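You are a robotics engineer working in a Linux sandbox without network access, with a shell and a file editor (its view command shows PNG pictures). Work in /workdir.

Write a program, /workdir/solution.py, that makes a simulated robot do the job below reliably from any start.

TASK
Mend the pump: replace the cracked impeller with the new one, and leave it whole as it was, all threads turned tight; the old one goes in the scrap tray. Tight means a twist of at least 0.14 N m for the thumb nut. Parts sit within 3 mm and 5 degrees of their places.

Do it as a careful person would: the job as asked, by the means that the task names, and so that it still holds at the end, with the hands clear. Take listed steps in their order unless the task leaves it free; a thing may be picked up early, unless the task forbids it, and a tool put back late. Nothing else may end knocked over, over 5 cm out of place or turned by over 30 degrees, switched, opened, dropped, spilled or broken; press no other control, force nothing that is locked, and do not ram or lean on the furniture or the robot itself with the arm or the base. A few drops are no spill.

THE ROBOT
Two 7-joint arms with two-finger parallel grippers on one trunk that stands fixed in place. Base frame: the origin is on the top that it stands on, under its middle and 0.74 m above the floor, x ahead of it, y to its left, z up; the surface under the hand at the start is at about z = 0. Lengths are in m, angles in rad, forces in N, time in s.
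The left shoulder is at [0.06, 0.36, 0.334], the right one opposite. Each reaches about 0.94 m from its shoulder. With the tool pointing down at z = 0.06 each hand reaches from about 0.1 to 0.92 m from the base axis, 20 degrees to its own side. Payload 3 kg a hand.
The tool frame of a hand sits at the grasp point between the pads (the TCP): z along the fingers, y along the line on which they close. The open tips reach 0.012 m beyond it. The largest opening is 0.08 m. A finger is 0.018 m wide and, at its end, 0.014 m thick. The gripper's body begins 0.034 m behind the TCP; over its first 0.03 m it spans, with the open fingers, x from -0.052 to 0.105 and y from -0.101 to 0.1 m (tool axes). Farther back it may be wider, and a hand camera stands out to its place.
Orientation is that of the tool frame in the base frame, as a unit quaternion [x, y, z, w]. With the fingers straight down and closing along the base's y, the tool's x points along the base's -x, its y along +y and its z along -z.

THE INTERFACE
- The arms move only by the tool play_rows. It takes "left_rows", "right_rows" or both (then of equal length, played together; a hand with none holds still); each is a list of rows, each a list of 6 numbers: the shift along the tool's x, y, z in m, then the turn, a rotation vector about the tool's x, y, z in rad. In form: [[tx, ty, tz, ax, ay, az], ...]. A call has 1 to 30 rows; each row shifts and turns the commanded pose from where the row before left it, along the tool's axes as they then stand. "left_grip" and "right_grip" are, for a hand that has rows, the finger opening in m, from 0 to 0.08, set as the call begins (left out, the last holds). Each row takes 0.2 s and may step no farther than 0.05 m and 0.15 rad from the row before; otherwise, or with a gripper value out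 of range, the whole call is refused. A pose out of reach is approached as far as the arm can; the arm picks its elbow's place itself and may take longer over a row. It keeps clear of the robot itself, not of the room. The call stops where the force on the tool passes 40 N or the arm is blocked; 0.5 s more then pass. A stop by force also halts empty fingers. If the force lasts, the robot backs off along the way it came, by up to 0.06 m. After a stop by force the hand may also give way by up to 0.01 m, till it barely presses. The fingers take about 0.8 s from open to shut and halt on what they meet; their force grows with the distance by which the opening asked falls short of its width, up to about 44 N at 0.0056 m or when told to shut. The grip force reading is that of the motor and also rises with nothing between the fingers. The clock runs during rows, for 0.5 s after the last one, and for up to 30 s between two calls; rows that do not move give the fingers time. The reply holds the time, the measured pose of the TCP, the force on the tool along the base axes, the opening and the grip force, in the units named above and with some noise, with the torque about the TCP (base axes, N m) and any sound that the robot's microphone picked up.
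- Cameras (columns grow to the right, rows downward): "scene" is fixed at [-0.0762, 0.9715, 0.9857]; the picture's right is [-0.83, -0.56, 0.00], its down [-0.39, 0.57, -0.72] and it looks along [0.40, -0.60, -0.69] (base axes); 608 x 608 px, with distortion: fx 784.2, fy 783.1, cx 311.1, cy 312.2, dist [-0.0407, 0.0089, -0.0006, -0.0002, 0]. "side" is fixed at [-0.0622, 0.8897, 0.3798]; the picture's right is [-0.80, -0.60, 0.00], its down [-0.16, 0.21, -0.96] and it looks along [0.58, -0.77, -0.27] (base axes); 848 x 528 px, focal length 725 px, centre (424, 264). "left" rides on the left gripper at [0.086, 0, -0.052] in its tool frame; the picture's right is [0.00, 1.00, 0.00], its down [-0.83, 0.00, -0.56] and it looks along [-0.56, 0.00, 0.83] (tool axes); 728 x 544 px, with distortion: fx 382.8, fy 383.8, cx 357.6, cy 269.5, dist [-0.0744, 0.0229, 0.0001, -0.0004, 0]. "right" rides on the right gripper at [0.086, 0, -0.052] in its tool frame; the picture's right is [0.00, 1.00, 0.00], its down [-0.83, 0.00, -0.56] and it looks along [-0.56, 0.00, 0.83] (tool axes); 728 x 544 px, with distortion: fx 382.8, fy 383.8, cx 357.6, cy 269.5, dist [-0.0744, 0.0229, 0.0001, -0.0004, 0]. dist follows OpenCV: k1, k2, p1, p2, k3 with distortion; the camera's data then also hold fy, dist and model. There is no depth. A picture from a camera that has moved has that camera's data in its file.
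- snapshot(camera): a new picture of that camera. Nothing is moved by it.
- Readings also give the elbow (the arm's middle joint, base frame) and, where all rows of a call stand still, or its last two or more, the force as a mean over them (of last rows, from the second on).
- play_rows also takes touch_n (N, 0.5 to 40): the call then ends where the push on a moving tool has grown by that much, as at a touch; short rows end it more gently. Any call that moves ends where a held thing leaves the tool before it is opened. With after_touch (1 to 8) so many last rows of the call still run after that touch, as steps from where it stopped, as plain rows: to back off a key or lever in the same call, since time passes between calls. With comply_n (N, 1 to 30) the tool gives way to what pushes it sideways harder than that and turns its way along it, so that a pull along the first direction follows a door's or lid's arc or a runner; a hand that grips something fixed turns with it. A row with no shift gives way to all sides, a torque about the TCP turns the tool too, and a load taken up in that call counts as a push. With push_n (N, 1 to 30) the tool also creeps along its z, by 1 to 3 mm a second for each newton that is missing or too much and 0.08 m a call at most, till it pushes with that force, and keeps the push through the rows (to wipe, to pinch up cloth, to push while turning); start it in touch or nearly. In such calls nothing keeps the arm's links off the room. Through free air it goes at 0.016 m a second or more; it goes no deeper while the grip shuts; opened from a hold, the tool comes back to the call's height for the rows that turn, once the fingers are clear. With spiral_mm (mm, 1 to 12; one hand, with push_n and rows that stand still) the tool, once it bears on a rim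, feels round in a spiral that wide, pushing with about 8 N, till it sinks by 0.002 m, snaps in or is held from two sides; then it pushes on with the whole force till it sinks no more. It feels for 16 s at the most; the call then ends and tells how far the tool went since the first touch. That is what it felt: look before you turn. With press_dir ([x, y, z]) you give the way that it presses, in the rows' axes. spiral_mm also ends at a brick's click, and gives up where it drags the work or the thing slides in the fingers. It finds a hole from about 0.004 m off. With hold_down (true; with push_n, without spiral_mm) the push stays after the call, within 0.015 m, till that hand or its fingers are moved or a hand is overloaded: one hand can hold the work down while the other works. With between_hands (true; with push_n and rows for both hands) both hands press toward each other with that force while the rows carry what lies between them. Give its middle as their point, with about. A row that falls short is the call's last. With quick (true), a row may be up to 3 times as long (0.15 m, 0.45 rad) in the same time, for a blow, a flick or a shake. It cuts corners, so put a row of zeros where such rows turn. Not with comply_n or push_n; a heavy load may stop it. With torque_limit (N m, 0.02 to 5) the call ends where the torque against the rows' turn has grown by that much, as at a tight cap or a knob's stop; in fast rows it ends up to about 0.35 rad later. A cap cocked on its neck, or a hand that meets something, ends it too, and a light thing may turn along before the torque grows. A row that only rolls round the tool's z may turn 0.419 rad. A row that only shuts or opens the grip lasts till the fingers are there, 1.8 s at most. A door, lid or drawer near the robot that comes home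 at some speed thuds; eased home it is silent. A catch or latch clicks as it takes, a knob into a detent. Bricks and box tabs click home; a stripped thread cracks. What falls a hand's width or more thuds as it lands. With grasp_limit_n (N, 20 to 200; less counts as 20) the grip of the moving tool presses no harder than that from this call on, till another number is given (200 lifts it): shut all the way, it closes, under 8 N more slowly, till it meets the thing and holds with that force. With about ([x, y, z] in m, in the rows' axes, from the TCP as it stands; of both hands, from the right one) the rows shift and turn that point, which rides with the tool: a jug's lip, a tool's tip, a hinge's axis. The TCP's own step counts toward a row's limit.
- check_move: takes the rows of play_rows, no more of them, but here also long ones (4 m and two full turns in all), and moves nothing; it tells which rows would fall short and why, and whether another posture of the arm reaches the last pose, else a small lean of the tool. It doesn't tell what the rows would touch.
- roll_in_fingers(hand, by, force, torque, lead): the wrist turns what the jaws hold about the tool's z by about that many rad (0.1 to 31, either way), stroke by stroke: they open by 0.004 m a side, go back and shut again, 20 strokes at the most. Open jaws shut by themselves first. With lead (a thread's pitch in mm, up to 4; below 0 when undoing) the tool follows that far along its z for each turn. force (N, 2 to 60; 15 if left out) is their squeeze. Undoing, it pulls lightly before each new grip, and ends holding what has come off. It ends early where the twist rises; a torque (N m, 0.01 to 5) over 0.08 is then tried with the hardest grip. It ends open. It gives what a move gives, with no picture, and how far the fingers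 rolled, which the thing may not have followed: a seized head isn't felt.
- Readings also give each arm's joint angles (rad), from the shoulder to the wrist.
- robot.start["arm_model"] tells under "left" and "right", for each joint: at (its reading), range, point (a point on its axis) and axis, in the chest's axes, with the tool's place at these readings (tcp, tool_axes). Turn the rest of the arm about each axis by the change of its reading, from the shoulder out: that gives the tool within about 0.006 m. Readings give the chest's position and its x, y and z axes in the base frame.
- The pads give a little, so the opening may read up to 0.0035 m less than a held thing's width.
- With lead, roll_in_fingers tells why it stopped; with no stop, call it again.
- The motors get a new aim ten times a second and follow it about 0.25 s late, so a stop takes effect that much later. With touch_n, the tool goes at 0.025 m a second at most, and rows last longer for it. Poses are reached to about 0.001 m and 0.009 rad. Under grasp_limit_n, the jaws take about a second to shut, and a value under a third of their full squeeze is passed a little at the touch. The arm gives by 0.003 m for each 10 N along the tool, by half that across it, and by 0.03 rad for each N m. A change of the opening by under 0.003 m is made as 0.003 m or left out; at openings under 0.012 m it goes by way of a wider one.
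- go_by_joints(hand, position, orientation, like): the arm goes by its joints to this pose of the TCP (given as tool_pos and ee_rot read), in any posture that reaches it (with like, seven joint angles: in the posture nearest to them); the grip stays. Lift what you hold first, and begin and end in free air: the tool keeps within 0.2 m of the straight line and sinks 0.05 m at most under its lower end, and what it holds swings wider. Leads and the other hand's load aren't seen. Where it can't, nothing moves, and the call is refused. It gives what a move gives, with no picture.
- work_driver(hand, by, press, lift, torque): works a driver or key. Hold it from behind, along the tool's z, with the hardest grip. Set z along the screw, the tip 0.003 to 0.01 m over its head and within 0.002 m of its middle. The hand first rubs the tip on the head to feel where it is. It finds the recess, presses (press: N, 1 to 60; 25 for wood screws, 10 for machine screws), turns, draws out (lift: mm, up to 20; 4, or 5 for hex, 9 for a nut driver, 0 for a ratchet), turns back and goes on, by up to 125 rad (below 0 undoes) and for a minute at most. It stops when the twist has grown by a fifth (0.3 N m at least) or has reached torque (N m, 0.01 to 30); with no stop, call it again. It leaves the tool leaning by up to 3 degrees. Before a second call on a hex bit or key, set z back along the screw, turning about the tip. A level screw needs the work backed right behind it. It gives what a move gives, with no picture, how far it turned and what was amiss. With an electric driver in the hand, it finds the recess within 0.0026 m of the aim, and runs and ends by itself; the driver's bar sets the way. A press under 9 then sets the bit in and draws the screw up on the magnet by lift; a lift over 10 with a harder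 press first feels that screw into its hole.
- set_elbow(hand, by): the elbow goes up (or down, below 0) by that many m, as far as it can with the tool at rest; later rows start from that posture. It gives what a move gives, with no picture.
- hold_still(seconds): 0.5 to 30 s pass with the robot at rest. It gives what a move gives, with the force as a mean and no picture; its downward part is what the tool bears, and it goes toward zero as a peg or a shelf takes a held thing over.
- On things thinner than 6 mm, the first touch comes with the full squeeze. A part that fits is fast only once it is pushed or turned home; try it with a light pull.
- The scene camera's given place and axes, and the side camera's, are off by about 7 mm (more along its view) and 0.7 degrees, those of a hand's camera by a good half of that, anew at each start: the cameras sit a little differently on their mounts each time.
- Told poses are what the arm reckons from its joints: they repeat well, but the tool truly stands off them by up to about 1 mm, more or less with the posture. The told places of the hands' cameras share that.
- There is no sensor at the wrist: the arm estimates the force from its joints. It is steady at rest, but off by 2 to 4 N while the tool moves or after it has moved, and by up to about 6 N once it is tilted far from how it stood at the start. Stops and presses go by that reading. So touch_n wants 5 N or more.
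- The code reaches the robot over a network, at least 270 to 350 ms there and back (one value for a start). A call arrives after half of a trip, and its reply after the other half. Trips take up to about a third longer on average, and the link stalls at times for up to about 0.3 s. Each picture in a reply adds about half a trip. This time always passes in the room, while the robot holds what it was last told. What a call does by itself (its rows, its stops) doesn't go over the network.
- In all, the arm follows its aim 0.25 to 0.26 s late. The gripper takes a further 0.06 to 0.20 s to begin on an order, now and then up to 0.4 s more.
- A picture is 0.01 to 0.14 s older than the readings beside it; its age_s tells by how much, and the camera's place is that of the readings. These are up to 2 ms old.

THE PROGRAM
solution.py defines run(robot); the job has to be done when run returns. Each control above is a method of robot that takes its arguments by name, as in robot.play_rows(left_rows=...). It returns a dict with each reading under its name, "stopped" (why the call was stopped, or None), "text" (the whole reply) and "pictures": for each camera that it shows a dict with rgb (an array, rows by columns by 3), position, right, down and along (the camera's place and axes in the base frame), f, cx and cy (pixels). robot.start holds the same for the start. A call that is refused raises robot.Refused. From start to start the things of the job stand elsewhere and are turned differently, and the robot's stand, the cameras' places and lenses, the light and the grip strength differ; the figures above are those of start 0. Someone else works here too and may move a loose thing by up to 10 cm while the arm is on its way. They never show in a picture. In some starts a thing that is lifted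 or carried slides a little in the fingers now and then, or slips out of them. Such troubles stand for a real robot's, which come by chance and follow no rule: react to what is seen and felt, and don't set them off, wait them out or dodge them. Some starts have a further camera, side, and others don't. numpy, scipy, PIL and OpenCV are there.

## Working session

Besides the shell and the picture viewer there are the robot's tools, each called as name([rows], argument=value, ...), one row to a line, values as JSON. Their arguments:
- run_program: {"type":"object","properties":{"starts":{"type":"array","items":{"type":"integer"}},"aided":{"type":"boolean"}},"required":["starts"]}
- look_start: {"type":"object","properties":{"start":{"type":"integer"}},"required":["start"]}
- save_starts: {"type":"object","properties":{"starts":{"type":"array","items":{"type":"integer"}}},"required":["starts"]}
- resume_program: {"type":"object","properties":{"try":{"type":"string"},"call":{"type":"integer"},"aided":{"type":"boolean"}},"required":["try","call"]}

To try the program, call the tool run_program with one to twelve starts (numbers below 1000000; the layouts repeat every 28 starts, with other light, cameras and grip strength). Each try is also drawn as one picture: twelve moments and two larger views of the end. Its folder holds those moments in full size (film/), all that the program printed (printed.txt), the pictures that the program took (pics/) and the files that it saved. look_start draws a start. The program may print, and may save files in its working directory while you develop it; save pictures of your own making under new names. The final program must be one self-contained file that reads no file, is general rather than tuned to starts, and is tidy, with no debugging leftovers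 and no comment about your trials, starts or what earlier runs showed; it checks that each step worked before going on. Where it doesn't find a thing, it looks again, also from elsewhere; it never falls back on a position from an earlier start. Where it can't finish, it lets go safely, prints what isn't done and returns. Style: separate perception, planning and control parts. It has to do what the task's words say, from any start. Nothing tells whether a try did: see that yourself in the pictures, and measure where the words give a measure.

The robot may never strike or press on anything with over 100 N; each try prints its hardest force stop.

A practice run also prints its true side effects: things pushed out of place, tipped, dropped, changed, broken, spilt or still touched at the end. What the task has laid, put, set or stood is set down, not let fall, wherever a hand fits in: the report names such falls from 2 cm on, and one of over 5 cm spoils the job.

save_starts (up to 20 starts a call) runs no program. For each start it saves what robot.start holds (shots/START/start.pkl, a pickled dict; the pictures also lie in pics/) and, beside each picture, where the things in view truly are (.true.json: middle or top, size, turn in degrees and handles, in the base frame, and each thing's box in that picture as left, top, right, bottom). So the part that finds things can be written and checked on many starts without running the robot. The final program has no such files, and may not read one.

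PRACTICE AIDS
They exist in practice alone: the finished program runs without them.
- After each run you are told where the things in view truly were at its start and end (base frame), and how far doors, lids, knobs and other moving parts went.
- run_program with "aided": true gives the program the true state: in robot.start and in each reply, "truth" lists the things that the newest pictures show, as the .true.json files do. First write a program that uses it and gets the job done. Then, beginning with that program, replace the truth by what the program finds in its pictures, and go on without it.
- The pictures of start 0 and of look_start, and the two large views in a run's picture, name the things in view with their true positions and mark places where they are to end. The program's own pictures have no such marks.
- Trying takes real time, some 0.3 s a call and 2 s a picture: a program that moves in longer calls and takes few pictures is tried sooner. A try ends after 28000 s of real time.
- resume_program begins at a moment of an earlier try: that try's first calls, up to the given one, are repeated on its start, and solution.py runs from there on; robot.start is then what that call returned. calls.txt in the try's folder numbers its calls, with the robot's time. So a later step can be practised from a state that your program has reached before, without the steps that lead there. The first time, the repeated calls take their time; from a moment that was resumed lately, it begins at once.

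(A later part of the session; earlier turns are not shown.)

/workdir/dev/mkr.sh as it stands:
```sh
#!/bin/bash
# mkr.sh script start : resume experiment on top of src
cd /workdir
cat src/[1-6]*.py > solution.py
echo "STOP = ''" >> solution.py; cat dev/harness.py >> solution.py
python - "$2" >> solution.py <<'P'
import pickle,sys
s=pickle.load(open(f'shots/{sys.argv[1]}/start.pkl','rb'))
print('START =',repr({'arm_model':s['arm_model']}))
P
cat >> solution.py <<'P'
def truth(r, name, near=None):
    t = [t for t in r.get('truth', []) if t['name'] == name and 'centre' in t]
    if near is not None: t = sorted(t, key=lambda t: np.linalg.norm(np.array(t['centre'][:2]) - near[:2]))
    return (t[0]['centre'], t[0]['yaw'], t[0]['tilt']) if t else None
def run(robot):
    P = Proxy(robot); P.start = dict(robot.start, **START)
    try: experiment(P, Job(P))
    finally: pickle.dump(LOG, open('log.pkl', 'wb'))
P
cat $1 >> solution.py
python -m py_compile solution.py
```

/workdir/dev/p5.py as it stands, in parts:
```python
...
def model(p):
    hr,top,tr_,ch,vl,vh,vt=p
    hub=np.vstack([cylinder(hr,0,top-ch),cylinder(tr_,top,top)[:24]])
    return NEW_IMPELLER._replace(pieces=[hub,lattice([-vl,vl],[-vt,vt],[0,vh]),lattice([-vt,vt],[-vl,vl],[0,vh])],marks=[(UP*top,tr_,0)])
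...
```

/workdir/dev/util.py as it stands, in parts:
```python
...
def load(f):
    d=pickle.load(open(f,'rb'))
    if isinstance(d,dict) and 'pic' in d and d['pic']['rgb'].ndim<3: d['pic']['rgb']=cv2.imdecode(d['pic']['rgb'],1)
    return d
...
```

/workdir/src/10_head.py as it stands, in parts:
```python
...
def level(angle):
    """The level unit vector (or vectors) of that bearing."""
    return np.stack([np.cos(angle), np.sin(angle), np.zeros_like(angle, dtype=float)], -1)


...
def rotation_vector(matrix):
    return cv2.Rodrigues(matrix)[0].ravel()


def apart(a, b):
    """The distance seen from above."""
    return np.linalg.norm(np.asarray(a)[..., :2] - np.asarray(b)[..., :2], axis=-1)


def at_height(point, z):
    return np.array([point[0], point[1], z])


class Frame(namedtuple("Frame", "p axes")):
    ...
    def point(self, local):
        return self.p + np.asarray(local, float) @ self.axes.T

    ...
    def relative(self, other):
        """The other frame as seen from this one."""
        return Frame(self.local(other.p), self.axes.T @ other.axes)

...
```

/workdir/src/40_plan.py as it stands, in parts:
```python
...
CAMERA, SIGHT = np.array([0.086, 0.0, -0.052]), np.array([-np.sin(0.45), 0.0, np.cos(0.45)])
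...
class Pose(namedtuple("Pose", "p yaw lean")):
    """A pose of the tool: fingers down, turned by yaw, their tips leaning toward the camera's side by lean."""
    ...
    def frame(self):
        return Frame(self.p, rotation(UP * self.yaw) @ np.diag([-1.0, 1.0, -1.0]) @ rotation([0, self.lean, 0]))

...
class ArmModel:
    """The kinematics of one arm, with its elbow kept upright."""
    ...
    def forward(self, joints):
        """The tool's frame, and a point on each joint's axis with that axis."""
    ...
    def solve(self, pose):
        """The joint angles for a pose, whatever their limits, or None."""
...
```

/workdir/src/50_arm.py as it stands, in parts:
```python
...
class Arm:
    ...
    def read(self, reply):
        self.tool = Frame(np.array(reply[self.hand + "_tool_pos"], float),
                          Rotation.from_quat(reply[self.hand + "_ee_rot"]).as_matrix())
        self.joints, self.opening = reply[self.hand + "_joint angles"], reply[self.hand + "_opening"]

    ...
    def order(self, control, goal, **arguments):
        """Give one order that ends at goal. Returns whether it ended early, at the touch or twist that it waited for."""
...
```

```bash
cd /workdir && cat > dev/ref.py <<'E'
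exec(open('/workdir/dev/util.py').read())
import re
for run in sys.argv[1:]:
    L=pickle.load(open(f'/workdir/runs/{run}/log.pkl','rb')); ns=[e['n'] for e in L]
    st=load(f'/workdir/shots/{int(run.split("start")[1])%28}/start.pkl'); M={h:ArmModel(st,h) for h in('left','right')}
    print(run)
    for e,nx in zip(L,L[1:]):
        if nx['n']-e['n']>1:
            h=e['hand']; r=[x for x in L if x['n']<=e['n'] and x['name']!='snapshot'][-1]['r']; g=Pose(*e['goal']); q=M[h].solve(g)
            print(' ',e['n'],'x%d'%(nx['n']-e['n']-1),h,'from',r[h+'_tool_pos'],np.round(r[h+'_joint angles'],2),'to',g.p.round(3),'y%.2f l%.2f'%g[1:],q.round(2),'r%.2f'%apart(g.p,M[h].shoulder),'| next',nx['stack'][-3:],nx.get('hand'))
E
python dev/ref.py 023_start2 023_start14 023_start4 023_start11 023_start26 023_start12 022_start5 022_start24 022_start26
```

```text
023_start2
  253 x1 right from [0.3669, 0.0255, 0.3652] [ 0.89 -0.17  0.03  2.17 -0.07  1.18 -1.08] to [0.285 0.401 0.115] y4.03 l0.15 [ 1.29  0.98  0.    1.15 -0.08  0.88 -2.69] r0.79 | next ['engage', 'rest', 'travel'] right
  260 x1 right from [0.3675, 0.0258, 0.3645] [ 0.88 -0.16  0.04  2.16 -0.07  1.18 -1.08] to [0.285 0.401 0.115] y4.03 l0.15 [ 1.29  0.98  0.    1.15 -0.08  0.87 -2.69] r0.79 | next ['engage', 'rest', 'travel'] right
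  267 x1 right from [0.3671, 0.0256, 0.3644] [ 0.88 -0.17  0.04  2.17 -0.07  1.18 -1.08] to [0.285 0.401 0.115] y4.03 l0.15 [ 1.29  0.98  0.    1.15 -0.08  0.88 -2.69] r0.79 | next ['engage', 'rest', 'travel'] right
  274 x1 right from [0.3673, 0.0258, 0.3644] [ 0.88 -0.16  0.04  2.16 -0.07  1.18 -1.08] to [0.285 0.401 0.115] y4.03 l0.15 [ 1.29  0.98  0.    1.15 -0.08  0.87 -2.69] r0.79 | next ['engage', 'rest', 'travel'] right
  281 x1 right from [0.3673, 0.0251, 0.3647] [ 0.89 -0.17  0.03  2.17 -0.06  1.18 -1.09] to [0.285 0.401 0.115] y4.03 l0.15 [ 1.29  0.98  0.    1.15 -0.08  0.87 -2.69] r0.79 | next ['engage', 'rest', 'travel'] right
  288 x1 right from [0.3673, 0.0257, 0.3648] [ 0.88 -0.17  0.04  2.17 -0.07  1.18 -1.08] to [0.285 0.401 0.115] y4.03 l0.15 [ 1.29  0.98  0.    1.15 -0.08  0.87 -2.69] r0.79 | next ['engage', 'rest', 'travel'] right
  295 x1 right from [0.3674, 0.0257, 0.3644] [ 0.9  -0.17  0.02  2.17 -0.07  1.18 -1.08] to [0.285 0.401 0.115] y4.03 l0.15 [ 1.29  0.98  0.    1.15 -0.08  0.87 -2.69] r0.79 | next ['engage', 'rest', 'travel'] right
  302 x1 right from [0.3676, 0.0259, 0.3648] [ 0.87 -0.16  0.04  2.16 -0.06  1.18 -1.08] to [0.285 0.401 0.115] y4.03 l0.15 [ 1.29  0.98  0.    1.15 -0.08  0.88 -2.69] r0.79 | next ['clear_hands', 'rest', 'travel'] right
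023_start14
  252 x1 right from [0.365, 0.0249, 0.3797] [ 0.89 -0.18  0.03  2.14 -0.07  1.22 -1.08] to [0.279 0.399 0.115] y4.04 l0.15 [ 1.3   0.97  0.    1.18 -0.08  0.86 -2.69] r0.79 | next ['engage', 'rest', 'travel'] right
  259 x1 right from [0.3645, 0.0245, 0.3799] [ 0.9  -0.18  0.03  2.15 -0.07  1.22 -1.09] to [0.279 0.399 0.115] y4.04 l0.15 [ 1.3   0.97  0.    1.18 -0.08  0.86 -2.69] r0.79 | next ['engage', 'rest', 'travel'] right
  266 x1 right from [0.3644, 0.0255, 0.3793] [ 0.88 -0.18  0.04  2.14 -0.07  1.22 -1.08] to [0.279 0.399 0.115] y4.04 l0.15 [ 1.3   0.97  0.    1.18 -0.08  0.86 -2.69] r0.79 | next ['engage', 'rest', 'travel'] right
  273 x1 right from [0.3646, 0.025, 0.3791] [ 0.88 -0.18  0.04  2.15 -0.06  1.22 -1.09] to [0.279 0.399 0.115] y4.04 l0.15 [ 1.3   0.97  0.    1.18 -0.08  0.86 -2.69] r0.79 | next ['engage', 'rest', 'travel'] right
  280 x1 right from [0.364, 0.0248, 0.38] [ 0.9  -0.18  0.02  2.14 -0.07  1.22 -1.08] to [0.279 0.399 0.115] y4.04 l0.15 [ 1.3   0.97  0.    1.18 -0.08  0.86 -2.69] r0.79 | next ['engage', 'rest', 'travel'] right
  287 x1 right from [0.365, 0.0241, 0.3806] [ 0.9  -0.18  0.03  2.14 -0.07  1.22 -1.09] to [0.279 0.399 0.115] y4.04 l0.15 [ 1.3   0.97  0.    1.18 -0.08  0.86 -2.69] r0.79 | next ['engage', 'rest', 'travel'] right
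  294 x1 right from [0.365, 0.0251, 0.3798] [ 0.88 -0.18  0.04  2.14 -0.06  1.22 -1.09] to [0.279 0.399 0.115] y4.04 l0.15 [ 1.3   0.97  0.    1.18 -0.08  0.86 -2.69] r0.79 | next ['engage', 'rest', 'travel'] right
  301 x1 right from [0.365, 0.0259, 0.38] [ 0.88 -0.18  0.04  2.14 -0.06  1.22 -1.09] to [0.279 0.399 0.115] y4.04 l0.15 [ 1.3   0.97  0.    1.18 -0.08  0.86 -2.69] r0.79 | next ['clear_hands', 'rest', 'travel'] right
023_start4
  255 x1 right from [0.3707, 0.0156, 0.3648] [ 0.84 -0.2   0.04  2.21  0.01  1.13  0.23] to [0.292 0.381 0.069] y1.27 l0.00 [ 1.27  1.09  0.    1.03 -0.    1.02  0.  ] r0.78 | next ['engage', 'rest', 'travel'] right
  262 x1 right from [0.3709, 0.0156, 0.3648] [ 0.85 -0.2   0.03  2.21  0.    1.13 -0.16] to [0.292 0.381 0.069] y2.05 l0.00 [ 1.27  1.09  0.    1.04 -0.    1.02 -0.79] r0.78 | next ['engage', 'rest', 'travel'] right
  269 x1 right from [0.3715, 0.0159, 0.3648] [ 0.87 -0.2   0.01  2.21 -0.    1.13  0.82] to [0.292 0.381 0.114] y0.09 l0.00 [ 1.27  1.01  0.    1.06 -0.    1.07  1.18] r0.78 | next ['engage', 'rest', 'travel'] right
  276 x1 right from [0.3713, 0.0165, 0.3645] [ 0.87 -0.2   0.01  2.21 -0.    1.13  0.82] to [0.292 0.381 0.114] y0.09 l0.00 [ 1.27  1.01  0.    1.06 -0.    1.07  1.18] r0.78 | next ['engage', 'rest', 'travel'] right
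  283 x1 right from [0.3712, 0.0163, 0.364] [ 0.84 -0.2   0.04  2.21  0.01  1.14  0.23] to [0.292 0.381 0.069] y1.27 l0.00 [ 1.27  1.09  0.    1.03 -0.    1.02  0.  ] r0.78 | next ['engage', 'rest', 'travel'] right
  290 x1 right from [0.3708, 0.016, 0.3649] [ 0.85 -0.2   0.03  2.21  0.    1.14 -0.16] to [0.292 0.381 0.069] y2.05 l0.00 [ 1.27  1.09  0.    1.03 -0.    1.02 -0.79] r0.78 | next ['engage', 'rest', 'travel'] right
  297 x1 right from [0.3712, 0.0162, 0.3644] [ 0.87 -0.2   0.    2.21 -0.    1.13  0.82] to [0.292 0.381 0.114] y0.09 l0.00 [ 1.27  1.01  0.    1.06 -0.    1.07  1.18] r0.78 | next ['engage', 'rest', 'travel'] right
  304 x1 right from [0.371, 0.0163, 0.3648] [ 0.87 -0.2   0.01  2.21 -0.    1.13  0.82] to [0.292 0.381 0.114] y0.09 l0.00 [ 1.27  1.01  0.    1.06 -0.    1.07  1.18] r0.78 | next ['clear_hands', 'rest', 'travel'] right
023_start11
  254 x1 right from [0.3641, 0.0342, 0.3648] [ 0.88 -0.24  0.04  2.28 -0.03  0.98  0.28] to [0.279 0.418 0.07 ] y1.30 l-0.25 [ 1.3   1.06  0.    1.16 -0.    0.67  0.  ] r0.81 | next ['engage', 'rest', 'travel'] right
  261 x1 right from [0.3648, 0.034, 0.3649] [ 0.88 -0.24  0.03  2.28  0.03  0.98 -0.16] to [0.28  0.418 0.1  ] y2.08 l-0.25 [ 1.27  1.06  0.    1.06  0.24  0.87 -0.96] r0.81 | next ['engage', 'rest', 'travel'] right
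023_start26
  256 x1 right from [0.3823, 0.0099, 0.3649] [ 0.83 -0.19  0.02  2.2   0.    1.14  0.03] to [0.315 0.37  0.069] y1.63 l0.00 [ 1.23  1.07  0.    1.07  0.    1.   -0.39] r0.77 | next ['engage', 'rest', 'travel'] right
  263 x1 right from [0.3836, 0.0096, 0.3654] [ 0.79 -0.17  0.02  2.16  0.13  1.19  1.11] to [0.317 0.368 0.1  ] y-0.73 l0.25 [1.19 0.96 0.   1.22 0.3  0.9  1.74] r0.77 | next ['engage', 'rest', 'travel'] right
  270 x1 right from [0.3838, 0.0091, 0.3653] [ 0.77 -0.17  0.04  2.16  0.13  1.2   1.11] to [0.317 0.368 0.1  ] y-0.73 l0.25 [1.19 0.96 0.   1.22 0.3  0.9  1.74] r0.77 | next ['engage', 'rest', 'travel'] right
023_start12
  253 x1 right from [0.3679, -0.0141, 0.3645] [ 0.8  -0.28  0.04  2.29  0.01  1.14  0.  ] to [0.287 0.321 0.069] y1.64 l0.00 [ 1.25  0.86  0.    1.46 -0.    0.82 -0.39] r0.72 | next ['engage', 'rest', 'travel'] right
022_start5
  260 x1 right from [0.2623, 0.2314, 0.1191] [ 1.21  0.52  0.04  1.93 -0.02  0.7  -0.38] to [0.28  0.284 0.152] y1.24 l0.45 [ 1.24  0.95  0.    1.02 -0.    1.62  0.  ] r0.68 | next ['_run_code', 'recover', 'grip'] right
  263 x6 right from [0.2623, 0.2317, 0.1542] [ 1.2   0.45  0.04  1.92 -0.02  0.76 -0.38] to [0.28  0.284 0.152] y1.24 l0.45 [ 1.24  0.95  0.    1.02 -0.    1.62  0.  ] r0.68 | next ['rest', 'travel', 'slide'] right
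022_start24
  238 x1 left from [0.1548, -0.067, 0.1446] [ 1.26  0.03  0.09  2.61  0.    0.5  -1.97] to [ 0.297 -0.342  0.144] y-0.46 l-0.00 [ 1.25  0.81  0.    1.34 -0.    0.99  0.79] r0.74 | next ['_run_code', 'recover', 'slide'] left
022_start26
  369 x8 right from [0.2188, 0.0688, 0.1338] [ 1.37  0.1  -0.15  2.55  0.04  0.49 -0.74] to [0.279 0.264 0.152] y1.23 l0.45 [1.23 0.86 0.   1.19 0.   1.55 0.  ] r0.66 | next ['clear_hands', 'rest', 'travel'] right
```

```bash
cd /workdir && grep -A14 "put the housing back" runs/023_start26/note.txt | head -24 | cut -c1-150; for s in 5 6 13; do grep -B4 -A3 "been moved" runs/023_start$s/note.txt | cut -c1-150; done; grep -B3 -A3 "go into" runs/023_start19/note.txt | cut -c1-150; grep -B6 -A3 "anew" runs/023_start11/note.txt | cut -c1-150
```

```text
== put the housing back call 292 t 692.4
   295 find_part housing [0.3015 0.0122 0.    ] yaw -40.0 tilt 0.0
   302 find_part housing None
SETBACK call 302 the housing has been moved
   310 find_part housing [0.3017 0.0121 0.    ] yaw -40.0 tilt 0.0
   317 find_part housing None
SETBACK call 317 the housing has been moved
   325 find_part housing [0.3015 0.0121 0.    ] yaw -40.0 tilt 0.0
   332 find_part housing None
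SETBACK call 332 the housing has been moved
   340 find_part housing [0.3016 0.0122 0.    ] yaw -40.0 tilt 0.0
   347 find_part housing None
SETBACK call 347 the housing has been moved
   355 find_part housing [0.3014 0.0123 0.    ] yaw -40.0 tilt 0.0
   362 find_part housing None
== fit the new impeller call 247 t 598.6
   249 search_tray blue [0.2855 0.2025 0.    ] yaw 112.0 tilt 0.0
   249 find_part new impeller [0.2626 0.2311 0.004 ] yaw 22.5 tilt 0.0
   254 find_part new impeller [0.2877 0.2149 0.004 ] yaw 25.0 tilt 0.0
SETBACK call 254 the new impeller has been moved
   260 search_tray blue [0.285  0.2035 0.    ] yaw 112.0 tilt 0.0
   260 find_part new impeller [0.288  0.2136 0.004 ] yaw 24.4 tilt 0.0
   265 find_part new impeller [0.2878 0.2149 0.004 ] yaw 114.7 tilt 0.0
== fit the new impeller call 245 t 593.6
   249 search_tray blue [0.4105 0.224  0.    ] yaw 86.0 tilt 0.0
   249 find_part new impeller [0.4025 0.2593 0.004 ] yaw 86.1 tilt 0.0
   253 find_part new impeller None
SETBACK call 253 the new impeller has been moved
   258 search_tray blue [0.41   0.2235 0.    ] yaw 86.0 tilt 0.0
   258 find_part new impeller [0.4221 0.1962 0.004 ] yaw -6.3 tilt 0.0
   261 find_part new impeller [0.4221 0.1963 0.004 ] yaw 83.4 tilt 0.0
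== fit the new impeller call 246 t 590.2
   249 search_tray blue [0.392  0.1835 0.    ] yaw 89.0 tilt 0.0
   249 find_part new impeller [0.3835 0.2192 0.004 ] yaw 88.2 tilt 0.0
   252 find_part new impeller None
SETBACK call 252 the new impeller has been moved
   256 search_tray blue [0.393 0.183 0.   ] yaw 88.0 tilt 0.0
   256 find_part new impeller [0.3684 0.1552 0.004 ] yaw -7.4 tilt 0.0
   259 find_part new impeller [0.3682 0.1547 0.004 ] yaw -7.3 tilt 0.0
== screw on thumb nut 1 call 288 t 686.4
   293 find_part thumb nut [0.4162 0.0278 0.    ] yaw -0.0 tilt 0.0
   300 refine_pump  [ 0.3204 -0.0649 -0.    ] yaw -37.8 tilt 0.0
SETBACK call 317 the thumb nut doesn't go into its place
   321 shows_ground wood True
   325 find_part thumb nut [ 0.4163  0.028  -0.    ] yaw -0.0 tilt 0.0
   328 find_part thumb nut [0.4163 0.0279 0.    ] yaw -0.0 tilt 0.0
   258 search_tray blue [0.293 0.385 0.   ] yaw 96.0 tilt 0.0
   258 find_part new impeller [0.279  0.4198 0.004 ] yaw 6.0 tilt 0.0
SETBACK call 262 a move was refused: it found no way there; nothing moved
   265 search_tray blue [0.2925 0.386  0.    ] yaw 96.0 tilt 0.0
   265 find_part new impeller [0.2791 0.4199 0.004 ] yaw 5.9 tilt 0.0
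   269 find_part new impeller [0.2793 0.4193 0.004 ] yaw 5.9 tilt 0.0
SETBACK call 273 the new impeller has to be gripped anew
   278 shows_ground wood True
   282 find_part new impeller [ 0.1868 -0.0621  0.    ] yaw 7.4 tilt 0.0
   287 find_part new impeller [ 0.1865 -0.0615  0.    ] yaw 7.6 tilt 0.0
```

```bash
cd /workdir && cat > dev/e2.py <<'E'
def experiment(P, job):
    L, R = job.arms
    def go(A, pose):
        try:
            A.order(P.go_by_joints, pose, hand=A.hand, position=pose.p.tolist(), orientation=Rotation.from_matrix(pose.frame.axes).as_quat().tolist(), like=A.planner.model.solve(pose).tolist())
            return 'ok'
        except Setback as e: return 'REF' if 'refused' in str(e) else str(e)[:60]
    def polar(A, r, h, z, lean=0.0):
        return Pose(at_height(A.planner.model.shoulder + r * level(h), z), h, lean)
    def check(A, pose):
        s = A.command.relative(pose.frame)
        r = P.check_move(**{A.hand + '_rows': [np.r_[s.p, rotation_vector(s.axes)].tolist()]})
        return r['text'][:330].replace('\n', '|')
    print(go(L, polar(L, .37, 1.12, .42)), go(R, polar(R, .42, .3, .40)))
    via = polar(R, .52, .95, .36)
    print(go(R, via))
    print(check(R, polar(R, .78, 1.27, .15)))
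    print(check(R, polar(R, .68, 1.24, .152, .45)))
    for name, rest in (('1.12', polar(L, .37, 1.12, .42)), ('1.55', polar(L, .45, 1.55, .40)), ('2.2', polar(L, .40, 2.2, .42)), ('.5high', polar(L, .38, .5, .66))):
        go(R, via); o = go(L, rest)
        for h in (1.15, 1.22, 1.3):
            o += ' | h%.2f' % h
            for r in (.62, .7, .78):
                res = go(R, polar(R, r, h, .15)); o += ' ' + res
                if res != 'ok': break
            go(R, via)
        print(name, o)
E
dev/mkr.sh dev/e2.py 3; python - <<'E'
import pickle
for t in pickle.load(open('/workdir/runs/022_start3/v0419.pkl','rb'))['truth']: print(t['name'],t.get('centre'))
E
```

```text
pump jig [0.401, 0.104, 0.047]
pump housing [0.41, 0.095, 0.081]
new impeller [0.401, 0.104, 0.068]
thumb nut [0.447, 0.101, 0.091]
thumb nut [0.38, 0.145, 0.091]
thumb nut [0.397, -0.046, 0.007]
cracked impeller [0.383, -0.181, 0.015]
scrap None
scrap tray [0.38, -0.184, 0.01]
pump leaflet [0.616, 0.089, 0.133]
yellow t-shirt [0.375, 0.614, 0.035]
spares tray [0.373, 0.361, 0.01]
```

run_program(starts=[3])

```text
start 3: the program ran to its end; ended at 94 s after 53 calls; force stops 0; side effects: none; picture: runs/024_start3/film.png
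truly, at the start (base frame, m): pump jig middle [0.4, 0.104, 0.047], turned -94.0 degrees; pump housing middle [0.409, 0.096, 0.081], turned -94.0 degrees; new impeller middle [0.376, 0.397, 0.015], turned -110.0 degrees; thumb nut middle [0.446, 0.101, 0.091], turned -94.0 degrees; thumb nut middle [0.38, 0.146, 0.091], turned -94.0 degrees; thumb nut middle [0.375, 0.066, 0.091], turned -94.0 degrees; scrap top [0.379, -0.183, 0.004], turned -98.0 degrees; pump leaflet middle [0.616, 0.089, 0.133], turned -93.0 degrees; spares tray middle [0.373, 0.361, 0.01], turned -110.0 degrees; scrap tray middle [0.379, -0.183, 0.01], turned -98.0 degrees; yellow t-shirt middle [0.375, 0.614, 0.035], its own corners (two of the hem, then the upper outer ends) [[0.38, 0.694, 0.002], [0.398, 0.618, 0.001], [0.277, 0.597, 0.001], [0.448, 0.674, 0.003]], the middle of its top edge [0.322, 0.522, 0.002], 17% lying open
truly, at the end (base frame, m): pump jig middle [0.4, 0.104, 0.047], turned -94.0 degrees; pump housing middle [0.409, 0.096, 0.081], turned -94.0 degrees; new impeller middle [0.376, 0.397, 0.015], turned -110.0 degrees; thumb nut middle [0.446, 0.101, 0.091], turned -94.0 degrees; thumb nut middle [0.38, 0.146, 0.091], turned -94.0 degrees; thumb nut middle [0.375, 0.066, 0.091], turned -94.0 degrees; cracked impeller middle [0.4, 0.104, 0.068], turned -94.0 degrees; scrap top [0.379, -0.183, 0.004], turned -98.0 degrees; pump leaflet middle [0.616, 0.089, 0.133], turned -93.0 degrees; scrap tray middle [0.379, -0.183, 0.01], turned -98.0 degrees
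ok ok
ok
right hand would fall short: row 1 (row 1: the arm would meet the other arm; short by 0.072 m and 0.052 rad; no clear posture reaches the last pose from here; it does with the tool turned by [0.506, -0.157, 0.0] rad about the base axes)
right hand would fall short: row 1 (row 1: the arm would meet the other arm; short by 0.022 m and 0.035 rad; no clear posture reaches the last pose from here; it does with the tool turned by [0.227, 0.105, -0.087] rad about the base axes)
1.12 ok | h1.15 ok ok ok | h1.22 ok REF | h1.30 ok REF
1.55 ok | h1.15 ok ok ok | h1.22 ok REF | h1.30 ok REF
2.2 ok | h1.15 ok ok ok | h1.22 ok ok REF | h1.30 ok REF
.5high ok | h1.15 ok ok ok | h1.22 ok REF | h1.30 REF
```

```bash
cd /workdir && cat > dev/ref2.py <<'E'
exec(open('/workdir/dev/util.py').read())
st=load('/workdir/shots/3/start.pkl'); M={h:ArmModel(st,h) for h in('left','right')}
names=['base','sh','shax','upper','c-e','elbow','elax','fore','wrist','w-7','7-tcp','bar','cam']
def segs(h,q):
    m=M[h]; tool,p,a=m.forward(np.array(q)); S=m.shoulder
    B=[(at_height(S,0),S),(S,S),(S-.06*a[1],S+.06*a[1]),(S,p[2]),(p[2],p[3]),(p[3],p[3]),(p[3]-.06*a[3],p[3]+.06*a[3]),(p[3],p[5]),(p[5],p[5]),(p[5],p[6]),(p[6],tool.p),tool.point([[0,-.07,-.06],[0,.07,-.06]]),tool.point([[0,0,-.06],CAMERA])]
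    return np.array([np.linspace(x,y,10) for x,y in B])
def feat(h,q,qo):
    A=segs(h,q); B=segs('left' if h=='right' else 'right',qo)
    B=np.concatenate([B,np.linspace([0,0,0],[0,0,.9],10)[None]])
    return np.linalg.norm(A[:,None,:,None]-B[None,:,None,:],axis=-1).min((2,3))
OK,REF=[],[]
for f in sorted(glob.glob('/workdir/runs/02[2-9]*/log.pkl')):
    L=pickle.load(open(f,'rb')); r=None
    for e,nx in zip(L,L[1:]+[L[-1]]):
        if 'left_joint angles' in e['r']: r=e['r']
        if e['name']=='go_by_joints':
            h=e['kw']['hand']; o='left' if h=='right' else 'right'
            if abs(r[h+'_joint angles'][0])>1.0 and r[h+'_joint angles'][1]>.3: OK.append((f[14:26],e['n'],h,r[h+'_joint angles'],r[o+'_joint angles']))
        if nx['n']-e['n']>1 and 'goal' in e:
            h=e['hand']; o='left' if h=='right' else 'right'; REF.append((f[14:26],e['n'],h,M[h].solve(Pose(*e['goal'])),r[o+'_joint angles']))
FO=np.array([feat(*x[2:]) for x in OK]); FR=np.array([feat(*x[2:]) for x in REF]); print(len(OK),len(REF))
res=[]
for i in range(13):
    for j in range(14):
        o,r=FO[:,i,j],FR[:,i,j]
        res.append(((r<o.min()).mean(),(r[:,None]<o).mean(),names[i],(names+['pole'])[j],o.min().round(3),np.percentile(r,[0,50,100]).round(3)))
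for x in sorted(res,key=lambda x:-x[0]-x[1])[:12]: print(x)
pickle.dump((OK,REF,FO,FR,names),open('/tmp/ref.pkl','wb'))
E
python dev/ref2.py | sed 's/np.float64//g'
```

```text
122 42
((0.8571428571428571), (0.992583918813427), 'wrist', 'shax', (0.201), array([0.137, 0.159, 0.216]))
((0.8571428571428571), (0.9921935987509758), 'fore', 'shax', (0.201), array([0.137, 0.158, 0.216]))
((0.8095238095238095), (0.9418423106947698), 'c-e', 'elbow', (0.425), array([0.402, 0.41 , 0.513]))
((0.8095238095238095), (0.9418423106947698), 'elbow', 'elbow', (0.425), array([0.402, 0.412, 0.513]))
((0.8095238095238095), (0.9398907103825137), 'c-e', 'fore', (0.425), array([0.402, 0.41 , 0.513]))
((0.8095238095238095), (0.9398907103825137), 'elbow', 'fore', (0.425), array([0.402, 0.412, 0.513]))
((0.7857142857142857), (0.945160031225605), 'upper', 'fore', (0.438), array([0.408, 0.412, 0.576]))
((0.7857142857142857), (0.9445745511319282), 'elax', 'upper', (0.33), array([0.307, 0.314, 0.46 ]))
((0.7857142857142857), (0.9445745511319282), 'elax', 'c-e', (0.331), array([0.307, 0.317, 0.476]))
((0.7857142857142857), (0.9439890710382514), 'upper', 'elbow', (0.438), array([0.408, 0.412, 0.576]))
((0.7619047619047619), (0.9590163934426229), 'c-e', 'base', (0.468), array([0.432, 0.446, 0.577]))
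((0.7619047619047619), (0.9590163934426229), 'c-e', 'sh', (0.468), array([0.432, 0.446, 0.577]))
```

```bash
cd /workdir && ls && wc -l src/*.py
```

```text
__pycache__
dev
old
pics
runs
shots
solution.py
src
start0
tab.py
  126 src/10_head.py
  254 src/20_camera.py
  193 src/30_pump.py
  317 src/40_plan.py
  172 src/50_arm.py
  398 src/60_job.py
 1460 total
```

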